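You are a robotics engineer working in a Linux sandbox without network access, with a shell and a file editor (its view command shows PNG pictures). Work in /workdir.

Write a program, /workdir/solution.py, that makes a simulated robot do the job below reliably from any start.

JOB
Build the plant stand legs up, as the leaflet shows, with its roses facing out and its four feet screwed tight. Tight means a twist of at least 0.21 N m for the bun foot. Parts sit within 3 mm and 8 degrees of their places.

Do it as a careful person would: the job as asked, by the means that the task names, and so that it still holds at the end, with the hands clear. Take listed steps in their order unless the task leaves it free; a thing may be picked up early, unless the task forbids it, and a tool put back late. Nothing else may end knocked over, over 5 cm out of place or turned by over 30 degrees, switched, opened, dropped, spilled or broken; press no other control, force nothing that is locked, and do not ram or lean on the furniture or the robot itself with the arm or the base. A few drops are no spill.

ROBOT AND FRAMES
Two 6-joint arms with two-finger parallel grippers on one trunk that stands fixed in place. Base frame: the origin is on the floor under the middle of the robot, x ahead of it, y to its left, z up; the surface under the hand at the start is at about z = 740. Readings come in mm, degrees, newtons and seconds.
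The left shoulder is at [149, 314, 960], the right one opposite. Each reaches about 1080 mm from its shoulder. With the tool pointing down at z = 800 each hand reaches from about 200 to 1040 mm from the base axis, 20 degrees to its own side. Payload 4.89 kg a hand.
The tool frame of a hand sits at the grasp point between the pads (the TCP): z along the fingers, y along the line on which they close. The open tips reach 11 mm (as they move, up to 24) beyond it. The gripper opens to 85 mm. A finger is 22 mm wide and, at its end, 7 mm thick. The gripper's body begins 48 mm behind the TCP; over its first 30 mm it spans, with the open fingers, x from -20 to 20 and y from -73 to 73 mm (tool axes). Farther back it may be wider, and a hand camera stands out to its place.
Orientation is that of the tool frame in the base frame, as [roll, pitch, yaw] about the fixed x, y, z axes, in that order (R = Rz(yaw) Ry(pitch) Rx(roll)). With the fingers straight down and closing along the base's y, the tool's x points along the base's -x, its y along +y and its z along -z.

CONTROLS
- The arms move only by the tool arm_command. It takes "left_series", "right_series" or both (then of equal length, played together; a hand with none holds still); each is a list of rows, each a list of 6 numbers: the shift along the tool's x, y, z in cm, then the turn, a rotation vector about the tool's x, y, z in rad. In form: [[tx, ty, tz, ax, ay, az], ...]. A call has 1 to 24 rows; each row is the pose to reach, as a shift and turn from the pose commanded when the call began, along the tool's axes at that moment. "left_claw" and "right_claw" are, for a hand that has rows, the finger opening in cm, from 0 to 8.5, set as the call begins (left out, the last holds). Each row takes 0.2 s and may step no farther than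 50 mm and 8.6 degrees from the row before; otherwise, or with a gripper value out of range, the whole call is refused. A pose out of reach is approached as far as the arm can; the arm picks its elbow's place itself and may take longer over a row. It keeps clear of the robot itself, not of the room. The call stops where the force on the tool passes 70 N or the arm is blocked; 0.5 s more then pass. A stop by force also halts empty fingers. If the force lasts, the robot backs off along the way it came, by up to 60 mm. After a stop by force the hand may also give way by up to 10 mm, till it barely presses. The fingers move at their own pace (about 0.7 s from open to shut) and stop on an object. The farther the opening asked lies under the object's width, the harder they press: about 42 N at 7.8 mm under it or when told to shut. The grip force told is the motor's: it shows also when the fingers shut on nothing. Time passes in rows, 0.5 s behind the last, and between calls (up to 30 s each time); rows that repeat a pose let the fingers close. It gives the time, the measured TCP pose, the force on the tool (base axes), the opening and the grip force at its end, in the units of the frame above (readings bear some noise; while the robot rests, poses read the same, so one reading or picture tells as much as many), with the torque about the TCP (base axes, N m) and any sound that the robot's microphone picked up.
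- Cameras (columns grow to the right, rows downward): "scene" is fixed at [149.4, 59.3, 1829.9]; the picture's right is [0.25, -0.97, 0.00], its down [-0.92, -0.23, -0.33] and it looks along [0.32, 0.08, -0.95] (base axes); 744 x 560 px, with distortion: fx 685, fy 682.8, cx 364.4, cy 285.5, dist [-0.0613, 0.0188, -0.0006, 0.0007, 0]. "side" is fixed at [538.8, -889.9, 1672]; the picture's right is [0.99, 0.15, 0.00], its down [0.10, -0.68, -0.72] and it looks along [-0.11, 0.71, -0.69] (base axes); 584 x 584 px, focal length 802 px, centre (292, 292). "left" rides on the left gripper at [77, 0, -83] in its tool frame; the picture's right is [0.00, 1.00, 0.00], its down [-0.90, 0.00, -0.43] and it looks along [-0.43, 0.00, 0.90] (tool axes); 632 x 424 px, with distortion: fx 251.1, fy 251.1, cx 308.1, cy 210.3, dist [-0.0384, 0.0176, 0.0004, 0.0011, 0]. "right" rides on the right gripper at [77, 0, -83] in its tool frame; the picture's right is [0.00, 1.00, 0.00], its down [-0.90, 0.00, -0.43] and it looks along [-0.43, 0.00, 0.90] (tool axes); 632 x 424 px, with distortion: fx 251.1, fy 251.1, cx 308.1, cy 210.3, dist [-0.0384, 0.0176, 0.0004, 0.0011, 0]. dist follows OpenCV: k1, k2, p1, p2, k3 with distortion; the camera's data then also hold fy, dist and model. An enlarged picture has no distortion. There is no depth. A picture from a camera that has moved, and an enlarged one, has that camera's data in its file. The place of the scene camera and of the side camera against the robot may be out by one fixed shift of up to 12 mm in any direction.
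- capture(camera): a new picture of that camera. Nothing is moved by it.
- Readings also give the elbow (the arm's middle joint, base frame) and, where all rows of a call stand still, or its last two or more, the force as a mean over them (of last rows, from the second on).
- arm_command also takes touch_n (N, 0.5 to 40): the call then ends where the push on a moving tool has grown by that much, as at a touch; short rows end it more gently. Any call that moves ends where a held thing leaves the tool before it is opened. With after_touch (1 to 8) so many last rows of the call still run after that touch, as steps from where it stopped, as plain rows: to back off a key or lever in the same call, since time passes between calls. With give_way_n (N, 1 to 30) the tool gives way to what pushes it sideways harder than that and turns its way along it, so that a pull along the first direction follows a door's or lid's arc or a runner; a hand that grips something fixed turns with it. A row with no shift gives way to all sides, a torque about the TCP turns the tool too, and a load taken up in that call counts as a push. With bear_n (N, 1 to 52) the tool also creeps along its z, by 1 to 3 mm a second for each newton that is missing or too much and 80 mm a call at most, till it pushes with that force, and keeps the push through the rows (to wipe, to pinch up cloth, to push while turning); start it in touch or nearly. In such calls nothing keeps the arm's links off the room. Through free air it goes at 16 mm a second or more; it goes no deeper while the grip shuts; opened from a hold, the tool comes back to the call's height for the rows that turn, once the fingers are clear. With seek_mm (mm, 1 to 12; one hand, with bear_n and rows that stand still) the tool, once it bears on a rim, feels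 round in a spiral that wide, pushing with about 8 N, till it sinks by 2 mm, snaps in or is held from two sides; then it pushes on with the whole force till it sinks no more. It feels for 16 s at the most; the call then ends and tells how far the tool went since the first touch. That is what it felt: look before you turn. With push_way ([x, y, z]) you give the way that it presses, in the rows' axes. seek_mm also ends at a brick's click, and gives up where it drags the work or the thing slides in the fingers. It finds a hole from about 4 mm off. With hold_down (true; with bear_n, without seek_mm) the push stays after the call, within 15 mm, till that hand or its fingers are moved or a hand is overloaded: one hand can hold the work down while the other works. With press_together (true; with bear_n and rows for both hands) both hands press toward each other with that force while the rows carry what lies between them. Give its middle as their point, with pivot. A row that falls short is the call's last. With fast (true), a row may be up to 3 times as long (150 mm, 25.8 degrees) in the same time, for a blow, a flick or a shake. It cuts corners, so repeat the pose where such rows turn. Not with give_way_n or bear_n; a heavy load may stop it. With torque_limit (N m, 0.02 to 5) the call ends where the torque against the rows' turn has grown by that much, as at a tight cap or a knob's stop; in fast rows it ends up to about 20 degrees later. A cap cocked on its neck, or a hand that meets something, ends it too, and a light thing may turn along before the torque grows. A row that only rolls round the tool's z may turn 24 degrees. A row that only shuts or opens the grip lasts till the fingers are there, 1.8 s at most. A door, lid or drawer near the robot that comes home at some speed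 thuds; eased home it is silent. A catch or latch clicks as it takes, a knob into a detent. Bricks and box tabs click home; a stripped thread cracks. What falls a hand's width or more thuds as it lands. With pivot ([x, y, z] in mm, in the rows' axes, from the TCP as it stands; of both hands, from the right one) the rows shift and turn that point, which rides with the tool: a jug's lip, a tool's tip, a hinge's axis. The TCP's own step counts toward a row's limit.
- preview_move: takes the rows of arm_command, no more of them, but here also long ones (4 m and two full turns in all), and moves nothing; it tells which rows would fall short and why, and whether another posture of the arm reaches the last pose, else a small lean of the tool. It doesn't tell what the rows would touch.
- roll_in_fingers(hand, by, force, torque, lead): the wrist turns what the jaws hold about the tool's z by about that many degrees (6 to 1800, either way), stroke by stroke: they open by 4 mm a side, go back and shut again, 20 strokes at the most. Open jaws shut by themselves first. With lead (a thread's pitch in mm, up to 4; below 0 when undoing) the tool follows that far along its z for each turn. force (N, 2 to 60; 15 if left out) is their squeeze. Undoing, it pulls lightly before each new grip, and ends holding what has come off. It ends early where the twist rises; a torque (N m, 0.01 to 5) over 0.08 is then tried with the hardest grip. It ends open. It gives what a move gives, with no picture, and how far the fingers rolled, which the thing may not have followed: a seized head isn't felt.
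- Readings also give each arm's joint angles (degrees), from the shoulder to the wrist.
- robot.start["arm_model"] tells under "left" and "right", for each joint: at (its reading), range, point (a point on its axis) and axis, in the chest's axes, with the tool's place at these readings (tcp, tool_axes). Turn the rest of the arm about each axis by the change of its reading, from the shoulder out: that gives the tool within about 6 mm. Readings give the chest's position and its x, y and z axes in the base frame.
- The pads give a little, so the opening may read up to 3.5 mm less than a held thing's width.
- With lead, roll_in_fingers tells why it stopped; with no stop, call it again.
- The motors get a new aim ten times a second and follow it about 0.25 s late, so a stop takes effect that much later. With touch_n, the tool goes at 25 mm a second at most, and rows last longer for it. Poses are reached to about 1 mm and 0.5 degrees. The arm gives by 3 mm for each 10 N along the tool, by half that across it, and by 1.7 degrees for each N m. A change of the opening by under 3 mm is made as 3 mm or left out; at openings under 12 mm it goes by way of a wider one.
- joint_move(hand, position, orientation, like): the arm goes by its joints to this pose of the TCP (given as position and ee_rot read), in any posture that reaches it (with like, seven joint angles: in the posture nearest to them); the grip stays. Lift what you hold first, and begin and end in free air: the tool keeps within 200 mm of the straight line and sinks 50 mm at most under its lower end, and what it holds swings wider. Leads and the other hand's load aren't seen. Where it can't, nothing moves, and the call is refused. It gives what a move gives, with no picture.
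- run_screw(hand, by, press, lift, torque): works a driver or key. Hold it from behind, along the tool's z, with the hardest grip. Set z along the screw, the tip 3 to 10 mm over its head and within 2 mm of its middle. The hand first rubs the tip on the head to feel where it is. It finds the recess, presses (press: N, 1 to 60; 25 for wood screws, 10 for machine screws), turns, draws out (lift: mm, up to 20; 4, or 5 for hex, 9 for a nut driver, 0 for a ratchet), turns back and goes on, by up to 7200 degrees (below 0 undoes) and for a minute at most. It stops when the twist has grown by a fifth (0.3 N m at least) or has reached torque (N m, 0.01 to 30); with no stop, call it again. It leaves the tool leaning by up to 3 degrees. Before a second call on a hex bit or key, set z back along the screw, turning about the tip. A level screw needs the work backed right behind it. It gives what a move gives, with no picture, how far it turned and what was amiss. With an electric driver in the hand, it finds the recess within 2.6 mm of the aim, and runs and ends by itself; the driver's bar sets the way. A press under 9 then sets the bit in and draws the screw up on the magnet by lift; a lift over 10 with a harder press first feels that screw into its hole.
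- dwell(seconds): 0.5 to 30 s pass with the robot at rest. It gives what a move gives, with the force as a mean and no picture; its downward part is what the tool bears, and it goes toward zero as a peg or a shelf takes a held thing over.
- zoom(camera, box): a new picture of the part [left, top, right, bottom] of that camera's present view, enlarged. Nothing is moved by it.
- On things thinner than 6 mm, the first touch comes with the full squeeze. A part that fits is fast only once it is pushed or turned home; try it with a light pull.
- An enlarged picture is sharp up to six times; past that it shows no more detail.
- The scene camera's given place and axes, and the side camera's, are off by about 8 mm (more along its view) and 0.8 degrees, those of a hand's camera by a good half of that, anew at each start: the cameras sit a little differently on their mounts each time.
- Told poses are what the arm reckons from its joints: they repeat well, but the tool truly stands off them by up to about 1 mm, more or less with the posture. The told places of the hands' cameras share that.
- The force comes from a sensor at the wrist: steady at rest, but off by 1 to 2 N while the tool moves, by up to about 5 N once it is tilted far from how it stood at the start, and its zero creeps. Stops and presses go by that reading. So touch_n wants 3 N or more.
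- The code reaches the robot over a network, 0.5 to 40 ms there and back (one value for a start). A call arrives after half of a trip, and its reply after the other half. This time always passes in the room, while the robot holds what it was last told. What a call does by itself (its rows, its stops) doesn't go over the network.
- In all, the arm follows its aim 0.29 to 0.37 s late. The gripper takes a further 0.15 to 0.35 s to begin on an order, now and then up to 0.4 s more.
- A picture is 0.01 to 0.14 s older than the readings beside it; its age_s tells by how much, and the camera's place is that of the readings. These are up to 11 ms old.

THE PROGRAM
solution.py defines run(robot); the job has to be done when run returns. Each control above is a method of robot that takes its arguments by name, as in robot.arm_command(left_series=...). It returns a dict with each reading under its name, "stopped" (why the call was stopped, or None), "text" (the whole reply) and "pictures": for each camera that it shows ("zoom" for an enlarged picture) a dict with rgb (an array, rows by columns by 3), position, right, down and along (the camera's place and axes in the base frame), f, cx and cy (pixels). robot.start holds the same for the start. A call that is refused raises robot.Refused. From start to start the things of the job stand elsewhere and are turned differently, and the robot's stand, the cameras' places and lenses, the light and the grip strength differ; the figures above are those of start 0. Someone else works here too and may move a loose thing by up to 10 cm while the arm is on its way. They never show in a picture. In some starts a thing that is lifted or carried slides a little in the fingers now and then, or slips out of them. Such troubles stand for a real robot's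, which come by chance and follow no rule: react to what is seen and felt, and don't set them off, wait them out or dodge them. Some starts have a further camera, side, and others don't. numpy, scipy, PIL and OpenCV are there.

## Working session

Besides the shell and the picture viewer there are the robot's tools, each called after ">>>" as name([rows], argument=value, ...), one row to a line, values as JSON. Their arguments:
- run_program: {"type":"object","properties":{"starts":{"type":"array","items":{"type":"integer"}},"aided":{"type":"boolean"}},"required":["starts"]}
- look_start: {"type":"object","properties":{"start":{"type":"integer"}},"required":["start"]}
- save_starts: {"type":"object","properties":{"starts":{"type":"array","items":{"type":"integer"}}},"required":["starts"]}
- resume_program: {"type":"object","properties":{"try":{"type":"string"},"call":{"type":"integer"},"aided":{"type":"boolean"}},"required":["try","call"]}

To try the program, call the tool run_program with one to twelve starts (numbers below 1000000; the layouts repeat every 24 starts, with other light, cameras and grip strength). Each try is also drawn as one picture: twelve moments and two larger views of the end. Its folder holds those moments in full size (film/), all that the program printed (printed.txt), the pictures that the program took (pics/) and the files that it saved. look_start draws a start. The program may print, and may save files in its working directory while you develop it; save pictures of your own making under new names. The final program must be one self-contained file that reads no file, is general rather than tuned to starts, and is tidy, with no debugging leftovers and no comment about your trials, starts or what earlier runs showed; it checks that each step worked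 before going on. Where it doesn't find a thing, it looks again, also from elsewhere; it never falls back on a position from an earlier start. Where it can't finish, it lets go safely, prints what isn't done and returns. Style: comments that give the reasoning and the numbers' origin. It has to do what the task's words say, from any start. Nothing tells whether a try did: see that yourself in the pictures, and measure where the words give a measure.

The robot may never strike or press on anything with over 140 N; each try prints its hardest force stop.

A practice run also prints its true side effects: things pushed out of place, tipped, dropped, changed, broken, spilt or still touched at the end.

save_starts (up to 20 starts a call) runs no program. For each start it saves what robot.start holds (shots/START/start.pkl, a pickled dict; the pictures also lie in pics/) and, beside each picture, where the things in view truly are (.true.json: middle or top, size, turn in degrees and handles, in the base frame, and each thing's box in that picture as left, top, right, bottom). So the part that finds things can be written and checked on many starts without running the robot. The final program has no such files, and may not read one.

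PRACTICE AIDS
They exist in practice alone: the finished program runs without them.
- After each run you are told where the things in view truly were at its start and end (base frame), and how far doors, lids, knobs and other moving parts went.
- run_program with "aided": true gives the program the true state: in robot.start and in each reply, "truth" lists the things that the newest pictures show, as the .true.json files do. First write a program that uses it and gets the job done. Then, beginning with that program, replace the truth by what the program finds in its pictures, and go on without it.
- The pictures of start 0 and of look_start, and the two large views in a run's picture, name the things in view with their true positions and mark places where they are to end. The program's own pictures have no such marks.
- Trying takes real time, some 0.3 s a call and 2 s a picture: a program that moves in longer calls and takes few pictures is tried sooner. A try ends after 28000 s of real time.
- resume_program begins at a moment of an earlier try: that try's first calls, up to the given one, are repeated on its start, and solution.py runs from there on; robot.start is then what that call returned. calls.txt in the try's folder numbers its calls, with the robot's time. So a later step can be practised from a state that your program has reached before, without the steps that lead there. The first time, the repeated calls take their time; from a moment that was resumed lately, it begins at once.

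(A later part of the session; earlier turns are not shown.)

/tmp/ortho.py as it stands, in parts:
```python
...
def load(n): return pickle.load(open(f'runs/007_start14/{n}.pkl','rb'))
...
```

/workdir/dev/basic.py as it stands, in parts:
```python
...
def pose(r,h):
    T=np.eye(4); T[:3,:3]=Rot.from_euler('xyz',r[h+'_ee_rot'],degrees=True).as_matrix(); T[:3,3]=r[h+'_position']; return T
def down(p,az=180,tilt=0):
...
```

```bash
mkdir -p /workdir/src; cd /workdir/src; cat > 00_head.py <<'EOF'
"""Builds the plant stand legs up, in the leaflet's order.

The scene camera finds the bench and the loose parts; a hand camera then fits each part's edges
just before it is gripped, again in the fingers, and together with the stand just before it goes on.
Lengths are in mm, angles in degrees, forces in N. Poses are 4 x 4 matrices in the base frame.
"""
import itertools

import cv2
import numpy as np
from scipy.spatial.transform import Rotation

EOF
cat > 10_geom.py <<'EOF'

# ---------------------------------------------------------------- poses

def shift(x=0.0, y=0.0, z=0.0):
    T = np.eye(4)
    T[:3, 3] = x, y, z
    return T


def turn(axis, degrees):
    i, j = {"x": (1, 2), "y": (2, 0), "z": (0, 1)}[axis]
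    c, s = np.cos(np.radians(degrees)), np.sin(np.radians(degrees))
    T = np.eye(4)
    T[i, i], T[i, j], T[j, i], T[j, j] = c, -s, s, c
    return T


def inverse(T):
    U = np.eye(4)
    U[:3, :3] = T[:3, :3].T
    U[:3, 3] = -T[:3, :3].T @ T[:3, 3]
    return U


def apply(T, points):
    return np.asarray(points, float) @ T[:3, :3].T + T[:3, 3]


def from_twist(twist):
    """Pose from a shift and a rotation vector in radians."""
    T = shift(*twist[:3])
    T[:3, :3] = Rotation.from_rotvec(twist[3:]).as_matrix()
    return T


def to_twist(T):
    return np.r_[T[:3, 3], Rotation.from_matrix(T[:3, :3]).as_rotvec()]


def apart(A, B):
    """Distance and angle between two poses."""
    twist = to_twist(inverse(A) @ B)
    return norm(twist[:3]), np.degrees(norm(twist[3:]))


def blend(A, B, share):
    return A @ from_twist(share * to_twist(inverse(A) @ B))


def heading(vector):
    return np.degrees(np.arctan2(vector[1], vector[0]))


def wrap(degrees, period=360.0):
    return (degrees + period / 2) % period - period / 2


def norm(vectors):
    return np.sqrt(np.sum(np.square(vectors), -1))


def unit(vectors):
    return vectors / np.maximum(norm(vectors), 1e-9)[..., None]


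def hand_pose(point, side, lean=0.0):
    """Fingers down at a point, the camera on the heading `side`, the hand leaning toward the camera."""
    return shift(*point) @ turn("z", side) @ turn("y", lean) @ turn("x", 180)

EOF
cat > 20_shapes.py <<'EOF'

# ---------------------------------------------------------------- shapes

def box(x0, x1, y0, y1, z0, z1):
    return np.array([[x0, y0, z0], [x1, y1, z1]], float)


def line_marks(a, b, facing, step):
    """Points, tangents and the surface's normal along a line drawn on a surface."""
    a, b = np.array(a, float), np.array(b, float)
    n = max(2, int(norm(b - a) / step))
    points = a + np.outer((np.arange(n) + 0.5) / n, b - a)
    return np.c_[points, np.tile(unit(b - a), (n, 1)), np.tile(facing, (n, 1))]


def ring_marks(x, y, z, radius, facing, n=20):
    t = np.arange(n) * 2 * np.pi / n
    c, s, o = np.cos(t), np.sin(t), np.zeros(n)
    return np.c_[x + radius * c, y + radius * s, o + z, -s, c, o, o, o, o + facing]


class Shape:
    """A union of boxes and of solids turned about z, with the lines that a camera sees on it.

    A turned solid is (x, y, profile), the profile a list of (z, radius) from the bottom up.
    `hidden` boxes block the view and the way, but their edges are too vague to be fitted.
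    """

    def __init__(self, boxes=(), turned=(), marks=(), hidden=(), step=3.0, bevel=0.5):
        self.boxes = np.array(list(boxes) + list(hidden)).reshape(-1, 2, 3)
        self.turned = [(np.array([x, y]), np.array(profile, float)) for x, y, profile in turned]
        self.marks = np.vstack(list(marks) + [np.zeros((0, 9))])
        self.bevel = bevel
        bounds = [corner for b in self.boxes for corner in b]
        for xy, profile in self.turned:
            r = profile[:, 1].max()
            bounds += [np.r_[xy - r, profile[0, 0]], np.r_[xy + r, profile[-1, 0]]]
        self.bounds = np.array([np.min(bounds, 0), np.max(bounds, 0)])
        self.middle = self.bounds.mean(0)
        self.radius = norm(self.bounds[1] - self.middle)
        self.creases = self._find_creases(boxes, step)
        self.flanks = self._find_flanks(step)

    def distance(self, points):
        """Signed distance of points from the shape; measured radially on the turned solids."""
        out = np.full(points.shape[:-1], 1e6)
        for low, high in self.boxes:
            d = np.maximum(low - points, points - high)
            out = np.minimum(out, norm(np.maximum(d, 0)) + np.minimum(d.max(-1), 0))
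        for xy, profile in self.turned:
            z = points[..., 2]
            dr = norm(points[..., :2] - xy) - np.interp(z, *profile.T)
            dz = np.maximum(profile[0, 0] - z, z - profile[-1, 0])
            out = np.minimum(out, np.hypot(np.maximum(dr, 0), np.maximum(dz, 0)) + np.minimum(np.maximum(dr, dz), 0))
        return out

    def _find_creases(self, boxes, step):
        """Points on the boxes' edges that are outer edges of the union: point, tangent, both normals."""
        rows = [np.zeros((0, 12))]
        for b, axis, i, j in itertools.product(boxes, range(3), (0, 1), (0, 1)):
            u, v = (axis + 1) % 3, (axis + 2) % 3
            ends = np.zeros((2, 3))
            ends[:, axis], ends[:, u], ends[:, v] = b[:, axis] + [0.7, -0.7], b[i, u], b[j, v]
            n1, n2 = np.eye(3)[u] * (2 * i - 1), np.eye(3)[v] * (2 * j - 1)
            line = line_marks(*ends, n1, step)
            free = [self.distance(line[:, :3] + 0.2 * (s * n1 + t * n2)) > 0 for s, t in ((1, 1), (1, -1), (-1, 1))]
            rows.append(np.c_[line, np.tile(n2, (len(line), 1))][np.all(free, 0)])
        rows = np.vstack(rows)
        return rows[np.sort(np.unique(np.round(rows[:, :3] / (0.6 * step)), axis=0, return_index=True)[1])]

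    def _find_flanks(self, step):
        """Points along the turned profiles: axis x and y, z, radius, and the normal's r and z parts."""
        rows = [np.zeros((0, 6))]
        for xy, profile in self.turned:
            for a, b in zip(profile[:-1], profile[1:]):
                n = max(1, int(2 * norm(b - a) / step))
                dz, dr = unit(b - a)
                points = a + np.outer((np.arange(n) + 0.5) / n, b - a)
                rows.append(np.c_[np.tile(xy, (n, 1)), points, np.tile([dz, -dr], (n, 1))])
        return np.vstack(rows)

    def lines(self, eye):
        """Points and tangents of the creases, outlines and marks that face an eye (in the shape's frame)."""
        marks = self.marks[np.sum(unit(eye - self.marks[:, :3]) * self.marks[:, 6:], 1) > 0.15]
        p, tangent, n1, n2 = np.split(self.creases, 4, 1)
        ray = unit(eye - p)
        f1, f2 = np.sum(ray * n1, 1, keepdims=True), np.sum(ray * n2, 1, keepdims=True)
        # A rounded edge shows at its middle when both faces are seen, else where the ray grazes it.
        out = np.where(f1 * f2 > 0, unit(n1 + n2), unit(np.abs(f2) * n1 + np.abs(f1) * n2))
        seen = np.maximum(f1, f2)[:, 0] > 0.12
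        found = [marks[:, :6], np.c_[p + self.bevel * (out - n1 - n2), tangent][seen]]
        # On a turned solid the outline runs where the normal is square to the ray.
        xy, z, r, nr, nz = self.flanks[:, :2], *self.flanks[:, 2:].T
        offset = eye[:2] - xy
        cos = (nr * r - nz * (eye[2] - z)) / np.maximum(nr * norm(offset), 1e-9)
        for sign in (1, -1):
            t = np.arctan2(offset[:, 1], offset[:, 0]) + sign * np.arccos(np.clip(cos, -1, 1))
            radial = np.c_[np.cos(t), np.sin(t)]
            p = np.c_[xy + r[:, None] * radial, z]
            found.append(np.c_[p, unit(np.cross(np.c_[nr[:, None] * radial, nz], eye - p))][np.abs(cos) < 1])
        found = np.vstack(found)
        return found[:, :3], found[:, 3:]

EOF
cat > 30_vision.py <<'EOF'

# ---------------------------------------------------------------- pictures and edge fitting

class View:
    """A picture with its camera. `mounts` holds each camera's measured offset from its told place."""

    def __init__(self, camera, picture, mounts, screens=()):
        self.camera, self.mounts, self.screens = camera, mounts, list(screens)
        self.rgb = cv2.GaussianBlur(picture["rgb"].astype(np.float32), (0, 0), 0.8)
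        self.focal = np.array([picture["f"], picture.get("fy", picture["f"])])
        # Picture coordinates count from the first pixel's corner, array indices from its middle.
        self.centre = np.array([picture["cx"], picture["cy"]]) - 0.5
        self.lens = picture.get("dist")
        self.told = shift(*picture["position"])
        axes = np.c_[picture["right"], picture["down"], picture["along"]]
        self.told[:3, :3] = Rotation.from_matrix(axes).as_matrix()
        self.slack = np.eye(4)

    @property
    def pose(self):
        return self.told @ self.mounts[self.camera] @ self.slack

    @property
    def eye(self):
        return self.pose[:3, 3]

    def project(self, points):
        q = apply(inverse(self.pose), points)
        xy = q[..., :2] / np.maximum(q[..., 2:], 1.0)
        if self.lens is not None:
            k1, k2, p1, p2, k3 = self.lens
            x, y = np.clip(xy[..., 0], -3, 3), np.clip(xy[..., 1], -3, 3)
            r = x * x + y * y
            gain = 1 + r * (k1 + r * (k2 + r * k3))
            xy = np.stack([x * gain + 2 * p1 * x * y + p2 * (r + 2 * x * x),
                           y * gain + p1 * (r + 2 * y * y) + 2 * p2 * x * y], -1)
        return xy * self.focal + self.centre

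    def shows(self, points, border=3):
        uv = self.project(points)
        return np.all((uv >= border) & (uv < np.array(self.rgb.shape[1::-1]) - 1 - border), -1)

    def colours(self, points):
        """Colours at a two-dimensional array of points."""
        uv = self.project(points).astype(np.float32)
        return cv2.remap(self.rgb, uv[..., 0], uv[..., 1], cv2.INTER_LINEAR, borderMode=cv2.BORDER_REPLICATE)

    def pixel(self, points):
        """Size of a pixel at these points."""
        return apply(inverse(self.pose), points)[..., 2] / self.focal[0]


def in_sight(eye, points, solids):
    """Which points no solid (shape, pose, margin) hides from the eye."""
    rays, depth = unit(eye - points), norm(eye - points)
    free = np.ones(len(points), bool)
    for shape, T, margin in solids:
        offset = apply(T, shape.middle) - points
        along = np.sum(offset * rays, 1)
        reach = shape.radius + max(margin, 0)
        near = free & (norm(offset - along[:, None] * rays) < reach) & (along > -reach)
        if not near.any():
            continue
        # March from where each ray enters the shape's bounding box, in strides that cannot skip a rod.
        U = inverse(T)
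        p, d = apply(U, points[near]), rays[near] @ U[:3, :3].T
        grown = shape.bounds + max(margin, 0) * np.array([[-1], [1]])
        t = (grown[:, None] - p) / np.where(np.abs(d) < 1e-9, 1e-9, d)
        first, last = np.maximum(t.min(0).max(1), 0), np.minimum(t.max(0).min(1), depth[near] - 15)
        cut = last > first
        if cut.any():
            first, last = first[cut, None], last[cut, None]
            steps = first + (last - first) * np.linspace(0, 1, int((last - first).max() / 3) + 4)
            blocked = shape.distance(p[cut, None] + steps[..., None] * d[cut, None]).min(1) < margin
            free[np.flatnonzero(near)[cut][blocked]] = False
    return free


class Edges:
    """The lines of a shape that a view should show, and the picture's contrast across each of them."""

    def __init__(self, view, shape, T, reach, others=()):
        points, tangents = shape.lines(apply(inverse(T), view.eye))
        points, tangents = apply(T, points), tangents @ T[:3, :3].T
        keep = view.shows(points) & in_sight(view.eye, points, [(shape, T, -0.35)])
        self.expected = keep.sum()
        keep[keep] = in_sight(view.eye, points[keep], view.screens + list(others))
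        across = np.cross(tangents, unit(view.eye - points))
        keep &= norm(across) > 0.25
        self.points, self.across, tangents = points[keep], unit(across[keep]), tangents[keep]
        self.pixel = view.pixel(self.points)
        if len(self.points) < 8:
            self.points, self.across, self.pixel = self.points[:0], self.across[:0], self.pixel[:0]
            self.offsets, self.contrast = np.linspace(-1, 1, 5), np.zeros((0, 5))
            return
        pixel = np.median(self.pixel)
        reach = max(reach, 3 * pixel)
        stride = max(pixel / 2, reach / 40)
        self.offsets = np.arange(-int(reach / stride) - 2, int(reach / stride) + 3) * stride
        # Contrast is taken over about two pixels, and averaged along the line against the grain.
        gap = max(1, int(round(pixel / stride)))
        samples = self.points[:, None] + self.offsets[:, None] * self.across[:, None]
        slide = tangents[:, None] * min(1.5 * pixel, 0.7)
        colour = sum(view.colours(samples + k * slide) for k in (-1, 0, 1)) / 3
        self.contrast = np.zeros(samples.shape[:2])
        self.contrast[:, gap:-gap] = norm(colour[:, 2 * gap:] - colour[:, :-2 * gap]) / np.sqrt(3)

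    def nearest(self, spread):
        """Offset of the likeliest edge at each point, and how clear it is (0 where there is none)."""
        c = self.contrast
        peak = np.zeros(c.shape, bool)
        # Under 5 grey levels a step is no more than the cameras' grain.
        peak[:, 1:-1] = (c[:, 1:-1] >= c[:, :-2]) & (c[:, 1:-1] > c[:, 2:]) & (c[:, 1:-1] > 5) & (c[:, :-2] * c[:, 2:] > 0)
        spread = np.maximum(spread, 1.2 * self.pixel)[:, None]
        merit = peak * np.sqrt(c) * np.exp(-0.5 * (self.offsets / spread) ** 2)
        rows, k = np.arange(len(c)), np.clip(merit.argmax(1), 1, c.shape[1] - 2)
        low, mid, high = c[rows, k - 1], c[rows, k], c[rows, k + 1]
        fine = np.clip((low - high) / np.minimum(2 * (low - 2 * mid + high), -1e-6), -0.5, 0.5)
        offset = self.offsets[k] + fine * (self.offsets[1] - self.offsets[0])
        return offset, (merit[rows, k] > 0.02) * np.minimum(mid / 20, 1)

    def slopes(self, frame):
        """How far each edge moves across itself for a twist of the shape in that frame."""
        U = inverse(frame)
        across = self.across @ U[:3, :3].T
        return np.c_[across, np.cross(apply(U, self.points), across)]

    def equations(self, spread):
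        """Offsets and their weights; edges far beyond the spread are taken for something else's."""
        offset, clear = self.nearest(spread)
        noise = np.hypot(0.12, 0.3 * self.pixel)
        return offset, clear / noise ** 2 / (1 + (offset / np.maximum(0.6 * spread, noise)) ** 2) ** 2

    def support(self):
        """Share of the lines that the picture shows where they should be."""
        offset, clear = self.nearest(0.4)
        close = np.abs(offset) < np.maximum(0.55, 0.8 * self.pixel)
        return float(np.mean(close * np.sqrt(clear))) if len(offset) else 0.0


def spreads(mm, degrees):
    return np.maximum(np.r_[mm, np.radians(degrees)], 1e-6)


def fit(views, shape, T, freedom, reach, others=(), frame=None):
    """Move a shape from pose T onto its edges in the views; gives the pose and its support.

    `freedom` says how far it may have shifted and turned, along the axes of `frame` (by default the
    base's axes at the shape's middle); `reach` is how far from T its edges are looked for.
    """
    frame = shift(*apply(T, shape.middle)) if frame is None else frame
    twist = np.zeros(6)

    def moved():
        return frame @ from_twist(twist) @ inverse(frame) @ T

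    if reach > 2:
        twist = _best_jump([Edges(v, shape, T, 1.6 * reach, others) for v in views], frame, freedom, reach)
    for spread in (1.5, 1.0, 0.6, 0.4, 0.3):
        normal, pull = np.diag(freedom ** -2), -twist / freedom ** 2
        for view in views:
            edges = Edges(view, shape, moved(), 2.5 * spread, others)
            offset, weight = edges.equations(spread)
            slopes = edges.slopes(shift(*frame[:3, :3] @ twist[:3]) @ frame)
            # Neighbouring points err alike, so a view counts as some 30 separate readings.
            weight = weight * min(1, 30 / max(len(weight), 1))
            normal += slopes.T @ (slopes * weight[:, None])
            pull += slopes.T @ (offset * weight)
        twist = twist + np.linalg.solve(normal, pull)
    edges = [Edges(v, shape, moved(), 1.2, others) for v in views]
    count = sum(len(e.points) for e in edges)
    return moved(), sum(e.support() * len(e.points) for e in edges) / max(count, 20)


def _best_jump(edge_sets, frame, freedom, reach):
    """Try a grid of twists over the three freest directions; gives the one that meets most edges."""
    edge_sets = [e for e in edge_sets if len(e.points)]
    if not edge_sets:
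        return np.zeros(6)
    slopes = [e.slopes(frame) for e in edge_sets]
    lever = np.maximum(np.percentile(np.abs(np.vstack(slopes)), 90, 0), 1e-3)
    span = np.minimum(2.5 * freedom * lever, reach)
    axes = [np.zeros(1)] * 6
    for k in np.argsort(-span)[:3]:
        n = min(int(span[k] / 0.7), 8)
        axes[k] = np.linspace(-1, 1, 2 * n + 1) * (n > 0) * span[k] / lever[k]
    twists = np.stack(np.meshgrid(*axes, indexing="ij"), -1).reshape(-1, 6)
    merit = np.zeros(len(twists))
    for edges, slope in zip(edge_sets, slopes):
        stride = edges.offsets[1] - edges.offsets[0]
        strength = np.sqrt(np.clip(edges.contrast - 4, 0, 40)).astype(np.float32)
        width = 2 * int(max(0.35, reach / 20) / stride) + 1
        strength = cv2.dilate(strength, np.ones((1, width), np.uint8))
        rows = np.arange(0, len(slope), 1 + len(slope) // 250)
        at = np.rint((twists @ slope[rows].T - edges.offsets[0]) / stride).astype(int)
        merit += strength[rows, np.clip(at, 0, strength.shape[1] - 1)].mean(1) * len(slope)
    return twists[np.argmax(merit * (1 - 0.01 * np.sum((twists / freedom) ** 2, 1)))]


def adjust_mounts(views, things, mounts, doubts, table):
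    """Refine the cameras' mounts, the things' places and the table's height together; gives that height.

    `things` are (shape, pose) lists that are changed in place; `doubts` maps each camera to be
    refined to how far off its mount may be.
    """
    cameras = list(doubts)
    first_view = 6 * len(cameras)
    first_thing = first_view + 6 * len(views)
    # The arm stands off its told pose by up to 1 mm, which differs from view to view.
    view_doubts = [spreads([0.3] * 3, [0.03] * 3) if v.camera in HANDS else np.full(6, 1e-6) for v in views]
    doubt = np.concatenate([doubts[c] for c in cameras] + view_doubts + [[20, 20, 0.2]] * len(things) + [[1.0]])
    total = np.zeros(len(doubt))
    for spread in (2.0, 1.2, 0.7, 0.4, 0.3):
        normal, pull = np.diag(doubt ** -2), -total / doubt ** 2
        for (i, view), (j, (shape, T)) in itertools.product(enumerate(views), enumerate(things)):
            others = [(s, U, 0.5) for k, (s, U) in enumerate(things) if k != j]
            edges = Edges(view, shape, T, 2.5 * spread, others)
            offset, weight = edges.equations(spread)
            slopes = np.zeros((len(offset), len(doubt)))
            own = edges.slopes(shift(*T[:3, 3]))
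            slopes[:, first_thing + 3 * j:first_thing + 3 * j + 3], slopes[:, -1] = own[:, [0, 1, 5]], own[:, 2]
            slopes[:, first_view + 6 * i:first_view + 6 * i + 6] = -edges.slopes(view.pose)
            if view.camera in cameras:
                k = 6 * cameras.index(view.camera)
                slopes[:, k:k + 6] = -edges.slopes(view.pose)
            normal += slopes.T @ (slopes * weight[:, None]) / 5
            pull += slopes.T @ (offset * weight) / 5
        step = np.linalg.solve(normal, pull)
        total += step
        for k, camera in enumerate(cameras):
            mounts[camera] = mounts[camera] @ from_twist(step[6 * k:6 * k + 6])
        for i, view in enumerate(views):
            view.slack = view.slack @ from_twist(step[first_view + 6 * i:first_view + 6 * i + 6])
        for j, thing in enumerate(things):
            x, y, yaw = step[first_thing + 3 * j:first_thing + 3 * j + 3]
            at = thing[1][:3, 3]
            thing[1] = shift(*(at + [x, y, step[-1]])) @ turn("z", np.degrees(yaw)) @ shift(*-at) @ thing[1]
    return table + total[-1]

EOF
cd /workdir; cat > dev/lib.py <<'EOF'
import glob,os,sys,pickle,time,json
def source(upto='99'):
    return ''.join(open(f).read() for f in sorted(glob.glob('/workdir/src/*.py')) if os.path.basename(f)[:2]<=upto)
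exec(compile(source(),'all','exec'))
open('/tmp/all.py','w').write(source())
from PIL import Image, ImageDraw
def overlay(view,items,scale=1,others=()):
    im=Image.fromarray(np.clip(view.rgb,0,255).astype(np.uint8)); im=im.resize((int(im.width*scale),int(im.height*scale)),Image.BICUBIC); d=ImageDraw.Draw(im)
    for shape,T in items:
        e=Edges(view,shape,T,1.2,others); off,cl=e.nearest(0.4)
        ok=(np.abs(off)<np.maximum(.55,.8*e.pixel))&(cl>0)
        for (u,v),o in zip((view.project(e.points)+.5)*scale,ok): d.ellipse([u-1,v-1,u+.5,v+.5],fill=(0,200,0) if o else (255,0,0))
    return im
def mont(ims,cols,path='/workdir/pics/m.png',labels=None):
    w=max(i.width for i in ims); h=max(i.height for i in ims)
    M=Image.new('RGB',(w*cols,h*((len(ims)+cols-1)//cols)))
    for k,i in enumerate(ims):
        if labels: ImageDraw.Draw(i).text((3,3),str(labels[k]),fill=(255,0,0))
        M.paste(i,((k%cols)*w,(k//cols)*h))
    M.save(path)
def plane(view,T,ra,rb,s,grid=10,ax=(0,1)):
    A,B=np.meshgrid(np.arange(ra[0],ra[1],1/s)+.5/s,np.arange(rb[0],rb[1],1/s)+.5/s); X=np.zeros(A.shape+(3,)); X[...,ax[0]]=A; X[...,ax[1]]=B
    im=Image.fromarray(np.clip(view.colours(apply(T,X)),0,255).astype(np.uint8)); d=ImageDraw.Draw(im,'RGBA')
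    for x in np.arange(np.ceil(ra[0]/grid)*grid,ra[1],grid):
        d.line([((x-ra[0])*s,0),((x-ra[0])*s,im.height)],fill=(255,0,0,70)); d.text(((x-ra[0])*s+1,1),'%g'%x,fill=(255,0,0))
    for y in np.arange(np.ceil(rb[0]/grid)*grid,rb[1],grid):
        d.line([(0,(y-rb[0])*s),(im.width,(y-rb[0])*s)],fill=(255,0,0,70)); d.text((1,(y-rb[0])*s+1),'%g'%y,fill=(255,0,0))
    return im
np.set_printoptions(suppress=True,precision=2,linewidth=160)
EOF
cat > /tmp/met.py <<'EOF'
exec(open('/workdir/dev/lib.py').read())
HANDS=('left','right')
mounts={c:np.eye(4) for c in ['left','right','scene','side']}
def V(n,cam='left'): return View(cam,pickle.load(open(f'/workdir/runs/007_start14/{n}.pkl','rb'))[0],mounts)
def stand(t=16,b=88,r=72,h=100):
    sq=[(b,b),(-b,b),(-b,-b),(b,-b)]
    return Shape([box(-h,h,-h,h,0,t)],[(x,y,[(t,3),(174,3),(175,2)]) for x in(-r,r) for y in (-r,r)],
      [line_marks((*sq[i],t),(*sq[(i+1)%4],t),(0,0,1),6) for i in range(4)]+[ring_marks(x,y,175,2,1,12) for x in(-r,r) for y in (-r,r)],step=6)
if __name__=='__main__':
    S=stand(); T=shift(764,333,740)
    vs=[V('s%d'%k) for k in range(4)]
    ims=[]
    for v in vs:
        U,sc=fit([v],S,T,spreads([5,5,5],[.5,.5,1]),10); print(to_twist(U),sc); ims.append(overlay(v,[(S,U)],1.5))
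    mont(ims,2)
EOF
python3 /tmp/met.py
```

```text
[766.1  328.46 740.65  -0.01  -0.    -0.  ] 0.6472675605719215
[759.04 331.1  740.37  -0.01   0.01  -0.  ] 0.6993576966345871
[768.99 333.46 741.73   0.    -0.    -0.  ] 0.5482271194370638
[765.02 328.91 741.93  -0.01  -0.    -0.01] 0.6097124614956618
```

View /workdir/pics/m.png

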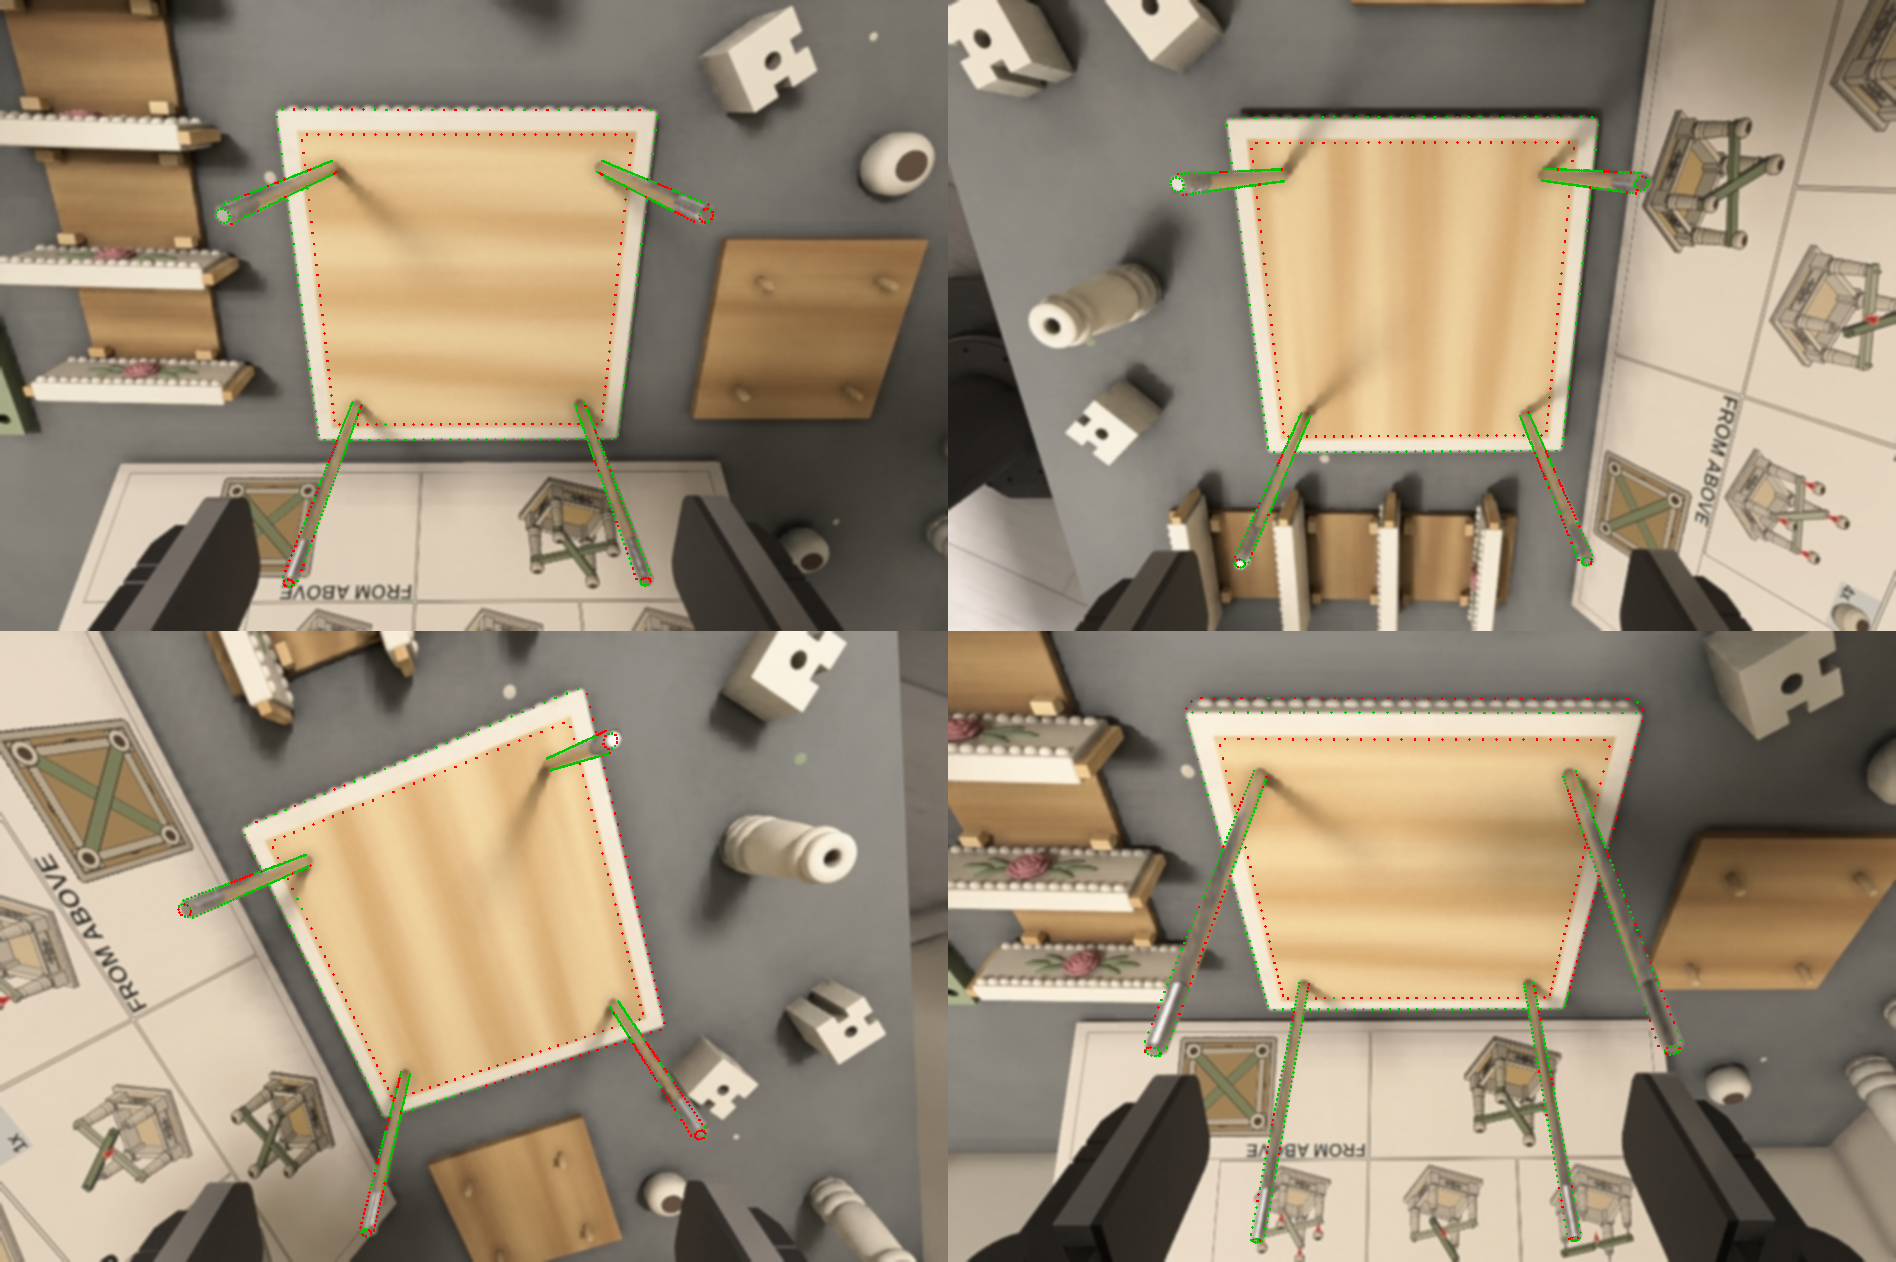

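```bash
cd /workdir; cat > /tmp/met2.py <<'EOF'
exec(open('/tmp/met.py').read().split("if __name__")[0])
def stand(t=16,b=90,r=72,h=100,H=175,rr=3,rt=2,ch=1):
    sq=[(b,b),(-b,b),(-b,-b),(b,-b)]
    return Shape([box(-h,h,-h,h,0,t)],[(x,y,[(t,rr),(H-ch,rr),(H,rt)]) for x in(-r,r) for y in (-r,r)],
      [line_marks((*sq[i],t),(*sq[(i+1)%4],t),(0,0,1),6) for i in range(4)]+[ring_marks(x,y,H,rt,1,12) for x in(-r,r) for y in (-r,r)],step=6)
def cost(vs,S,T):
    c=0;n=0
    for v in vs:
        e=Edges(v,S,T,1.5); o,cl=e.nearest(.5); s=np.hypot(.15,.3*e.pixel); c+=np.sum(np.where(cl>0,1/(1+(o/s)**2),0)); n+=len(o)
    return c/n
vs=[V('s%d'%k) for k in range(4)]
S=stand(); T=shift(764,333,740)
# start from single view fits
for v in vs:
    U,sc=fit([v],S,T,spreads([5,5,5],[.5,.5,1]),10)
    v.slack=inverse(v.told)@T@inverse(U)@v.told; print(sc,to_twist(v.slack)*[1,1,1,57,57,57])
m=np.mean([to_twist(v.slack) for v in vs],0); mounts['left']=from_twist(m)
for v in vs: v.slack=np.eye(4)
th=[[S,T]]; z=740
for it in range(3):
    z=adjust_mounts(vs,th,mounts,{'left':spreads([5]*3,[.6]*3)},z)
    print(z,to_twist(mounts['left'])*[1,1,1,57,57,57],to_twist(th[0][1])*[1,1,1,57,57,57],cost(vs,S,th[0][1]))
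    for v in vs: print('   ',to_twist(v.slack)*[1,1,1,57,57,57]); v.slack=np.eye(4)
allv=vs+[V('s%d_tip%d'%(k,j)) for k in range(4) for j in range(4)]
P=dict(t=16,b=90,r=72,h=100,H=175,rr=3,rt=2)
T=th[0][1]
for k,ds in [('t',[-2,-1,0,1,2]),('b',[-.6,-.3,0,.3,.6]),('r',[-.6,-.3,0,.3,.6]),('h',[-.6,-.3,0,.3,.6]),('H',[-1,-.5,0,.5,1]),('rr',[-.2,-.1,0,.1,.2]),('rt',[-.4,-.2,0,.2,.4])]:
    r=[]
    for d in ds:
        S=stand(**{**P,k:P[k]+d}); m0=mounts['left'].copy(); th=[[S,T]]
        for v in allv: v.slack=np.eye(4)
        adjust_mounts(allv,th,mounts,{'left':spreads([5]*3,[.6]*3)},z); r.append(cost(allv,S,th[0][1])); mounts['left']=m0
    print(k,[(P[k]+d,round(x,3)) for d,x in zip(ds,r)])
pickle.dump((mounts,T),open('/tmp/m14.pkl','wb'))
EOF
time python3 /tmp/met2.py
```

```text
0.8021464179239682 [ 1.09 -0.22 -0.32  0.31  0.53  0.21]
0.8657974911696098 [1.07 0.21 0.08 0.34 0.57 0.16]
0.7789397759170654 [ 2.63 -0.76 -0.52  0.21  0.36  0.03]
0.8068688212729939 [ 0.84 -1.14  0.16  0.18  0.55  0.1 ]
740.1254558970134 [ 0.15 -0.01  0.01  0.35  0.75  0.03] [764.05 333.21 740.13   0.     0.     0.16] 0.5852276855442727
    [-0.   -0.06 -0.09  0.01 -0.    0.  ]
    [ 0.07  0.05 -0.02 -0.    0.    0.01]
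    [ 0.01  0.14 -0.   -0.01  0.01 -0.  ]
    [-0.08 -0.12  0.12  0.   -0.   -0.01]
740.2118071833381 [-0.02  0.04  0.01  0.35  0.78  0.01] [764.05 333.22 740.21   0.     0.     0.19] 0.5865901716359921
    [-0.01 -0.08 -0.05  0.01 -0.   -0.  ]
    [ 0.07  0.04 -0.03 -0.    0.    0.01]
    [ 0.02  0.14 -0.03 -0.01  0.01 -0.  ]
    [-0.08 -0.11  0.11  0.   -0.   -0.  ]
740.2635697236138 [-0.05  0.06 -0.02  0.35  0.78  0.  ] [764.05 333.22 740.26   0.     0.     0.2 ] 0.5868351671574835
    [-0.01 -0.08 -0.05  0.01 -0.   -0.  ]
    [ 0.07  0.04 -0.02 -0.    0.    0.01]
    [ 0.03  0.14 -0.04 -0.01  0.01 -0.  ]
    [-0.08 -0.1   0.11  0.   -0.   -0.  ]
t [(14, np.float64(0.655)), (15, np.float64(0.656)), (16, np.float64(0.647)), (17, np.float64(0.619)), (18, np.float64(0.571))]
b [(89.4, np.float64(0.564)), (89.7, np.float64(0.607)), (90, np.float64(0.647)), (90.3, np.float64(0.641)), (90.6, np.float64(0.623))]
r [(71.4, np.float64(0.549)), (71.7, np.float64(0.602)), (72, np.float64(0.647)), (72.3, np.float64(0.639)), (72.6, np.float64(0.609))]
h [(99.4, np.float64(0.691)), (99.7, np.float64(0.685)), (100, np.float64(0.647)), (100.3, np.float64(0.626)), (100.6, np.float64(0.621))]
H [(174, np.float64(0.625)), (174.5, np.float64(0.631)), (175, np.float64(0.647)), (175.5, np.float64(0.655)), (176, np.float64(0.654))]
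rr [(2.8, np.float64(0.567)), (2.9, np.float64(0.627)), (3, np.float64(0.647)), (3.1, np.float64(0.58)), (3.2, np.float64(0.496))]
rt [(1.6, np.float64(0.623)), (1.8, np.float64(0.634)), (2, np.float64(0.647)), (2.2, np.float64(0.637)), (2.4, np.float64(0.633))]
real	1m41.975s
user	2m15.470s
sys	0m0.335s
```

```bash
cd /workdir; cat >> dev/lib.py <<'EOF'
from scipy.spatial import cKDTree
def dimfit(groups,make,P,free,poses,mounts,cams=(),spreadseq=(1.0,.7,.5,.4,.3,.3,.3),zfree=.3,others=(),tilt=1e-6):
    """groups: list of (views sharing one slack, [pose index...]); make(**P)->Shape"""
    P=dict(P); nv=len(groups); cams=list(cams)
    iD=0; iC=len(free); iV=iC+6*len(cams); iT=iV+6*nv; N=iT+6*len(poses)
    doubt=np.r_[[2.]*len(free),np.tile(spreads([5]*3,[1]*3),len(cams)),np.tile(spreads([.2]*3,[.03]*3),nv),np.tile(spreads([20,20,zfree],[tilt,tilt,20]),len(poses))]
    total=np.zeros(N)
    for sp in spreadseq:
        S=make(**P); Sd=[make(**{**P,k:P[k]+.01}) for k in free]
        H=np.diag(doubt**-2); g=-total/doubt**2; res=[]
        for gi,(vs,idx) in enumerate(groups):
            for v in vs:
                for j in idx:
                    T=poses[j]; e=Edges(v,S,T,2.5*sp,others)
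                    if not len(e.points): continue
                    o,w=e.equations(sp); J=np.zeros((len(o),N)); eye=apply(inverse(T),v.eye)
                    for k,s in enumerate(Sd):
                        q=apply(T,s.lines(eye)[0]); d,i=cKDTree(q).query(e.points); J[:,k]=np.where(d<.05,np.sum((q[i]-e.points)*e.across,1)/.01,0)
                    J[:,iV+6*gi:iV+6*gi+6]=-e.slopes(v.pose)
                    if v.camera in cams: k=iC+6*cams.index(v.camera); J[:,k:k+6]=-e.slopes(v.pose)
                    J[:,iT+6*j:iT+6*j+6]=e.slopes(shift(*T[:3,3]))
                    H+=J.T@(J*w[:,None]); g+=J.T@(o*w); res+=list(o[w>1])
        st=np.linalg.solve(H,g); total+=st
        for k,n in enumerate(free): P[n]+=st[k]
        for k,c in enumerate(cams): mounts[c]=mounts[c]@from_twist(st[iC+6*k:iC+6*k+6])
        for gi,(vs,idx) in enumerate(groups):
            for v in vs: v.slack=v.slack@from_twist(st[iV+6*gi:iV+6*gi+6])
        for j in range(len(poses)):
            F=shift(*poses[j][:3,3]); poses[j]=F@from_twist(st[iT+6*j:iT+6*j+6])@inverse(F)@poses[j]
    sd=np.sqrt(np.diag(np.linalg.inv(H)))
    print({k:'%.2f+-%.2f'%(P[k],sd[i]) for i,k in enumerate(free)},'rms %.3f'%np.std(res),len(res))
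    return P
EOF
cat > /tmp/met3.py <<'EOF'
exec(open('/tmp/met.py').read().split("if __name__")[0])
def stand(t=16,b=90,r=72,h=100,H=175,rr=3,rt=2,ch=1,bev=.5):
    sq=[(b,b),(-b,b),(-b,-b),(b,-b)]
    return Shape([box(-h,h,-h,h,0,t)],[(x,y,[(t,rr),(H-ch,rr),(H,rt)]) for x in(-r,r) for y in (-r,r)],
      [line_marks((*sq[i],t),(*sq[(i+1)%4],t),(0,0,1),6.1) for i in range(4)]+[ring_marks(x,y,H,rt,1,12) for x in(-r,r) for y in (-r,r)],step=6.1,bevel=bev)
m,T=pickle.load(open('/tmp/m14.pkl','rb')); mounts.update(m)
G=[([V('s%d'%k)]+[V('s%d_tip%d'%(k,j)) for j in range(4)],[0]) for k in range(4)]+[([V('leg0')],[0])]
poses=[T]
P=dimfit(G,stand,dict(t=15,b=90,r=72,h=99.5,H=175,rr=3,rt=2,bev=.5),['t','b','r','h','rr','rt'],poses,mounts,['left'],zfree=2)
print(to_twist(mounts['left'])*[1,1,1,57,57,57],to_twist(poses[0])*[1,1,1,57,57,57])
def block(h=16,H=40,sw=4,sd=10,r=3.75,bev=.5):
    return Shape([box(-h,sd,-h,sd,0,H),box(sd,h,-h,-sw,0,H),box(-h,-sw,sd,h,0,H),box(sw,h,sw,h,0,H)],marks=[ring_marks(0,0,H,r,1)],step=2.03,bevel=bev)
vs=[V('b%d'%k) for k in range(3)]
best=max((fit(vs,block(),shift(561,464,740)@turn('z',-159+90*k),spreads([2,2,.01],[.001,.001,3]),3)+(k,) for k in range(4)),key=lambda x:x[1]); print(best[1:],to_twist(best[0])*[1,1,1,57.3,57.3,57.3])
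poses2=[best[0]]
Pb=dimfit([([v],[0]) for v in vs],block,dict(h=16,H=40,sw=4,sd=10,r=3.75,bev=.5),['h','H','sw','sd','r','bev'],poses2,mounts,zfree=1)
print(poses2[0][:3,3])
ims=[overlay(v,[(block(**Pb),poses2[0])]) for v in vs]
# right camera: rough mount from apron/rail views
def rail(L=114,w=10,H=12,n=10.5,nd=6,hx=101.8,r=3.75,bev=.5):
    return Shape([box(-L,-n,-w,w,0,H),box(n,L,-w,w,0,H),box(-n,n,-w,w,0,nd)],marks=[ring_marks(s*hx,0,H,r,1) for s in (1,-1)],step=3.07,bevel=bev)
def apron(L=55,w=6,H=39,TL=60,tw=3.25,bev=.7):
    return Shape([box(-L,L,-w,w,0,H),box(-TL,TL,-tw,tw,0,H)],step=2.03,bevel=bev)
vr=[V('rail%d'%k,'right') for k in range(3)]; U,sc=fit(vr,rail(),shift(747,29,740)@turn('z',-1),spreads([5,5,2],[.3,.3,2]),8); print(sc,U[:3,3]); pr=[U]
Pr=dimfit([(vr,[0])],rail,dict(L=114,w=10,H=12,n=10.5,nd=6,hx=101.8,r=3.75),['w','n','nd','hx','r'],pr,mounts,zfree=2,tilt=.5)
ims+=[overlay(v,[(rail(**Pr),pr[0])]) for v in vr[1:]]
va=[V('ap%d'%k,'right') for k in range(2)]; pa=[]
for v in va:
    U,sc=fit([v],apron(),shift(603,141,746)@turn('z',-92),spreads([5,5,2],[.3,.3,2]),8); print(sc,U[:3,3]); pa.append(U)
Pa=dimfit([([va[0]],[0]),([va[1]],[1])],apron,dict(L=55,w=6,H=39,TL=60,tw=3.25),['L','w','tw'],pa,mounts,zfree=2,tilt=.5)
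ims+=[overlay(v,[(apron(**Pa),T)]) for v,T in zip(va,pa)]
ims.append(plane(va[0],pa[0]@shift(0,0,39),(35,66),(-11,11),19,2))
ims.append(plane(V('leg0'),shift(591,341,740)@turn('z',90),(-30,30),(-10,110),3.5,10,(0,2)))
mont(ims,3)
EOF
time python3 /tmp/met3.py
```

```text
{'t': '15.84+-0.09', 'b': '89.80+-0.05', 'r': '71.80+-0.04', 'h': '99.35+-0.05', 'rr': '2.96+-0.00', 'rt': '1.98+-0.01'} rms 0.151 3968
[ 0.2  -0.38  1.83  0.36  0.73  0.16] [764.34 333.36 739.58  -0.     0.     0.06]
(0.9120971894288615, 0) [ 561.38  464.58  740.     -0.     -0.   -159.2 ]
{'h': '15.95+-0.04', 'H': '39.54+-0.15', 'sw': '3.60+-0.04', 'sd': '10.04+-0.05', 'r': '3.82+-0.02', 'bev': '0.57+-0.12'} rms 0.112 507
[561.39 464.5  739.63]
0.8397296186440123 [749.32  29.14 748.89]
{'w': '10.02+-0.01', 'n': '10.24+-0.05', 'nd': '5.47+-0.13', 'hx': '101.90+-0.06', 'r': '3.77+-0.03'} rms 0.115 428
0.7950074549412249 [607.04 141.53 748.2 ]
0.7641360703802367 [608.31 140.12 749.13]
{'L': '54.75+-0.09', 'w': '6.11+-0.02', 'tw': '3.18+-0.06'} rms 0.131 301
real	0m8.832s
user	0m8.653s
sys	0m0.301s
```

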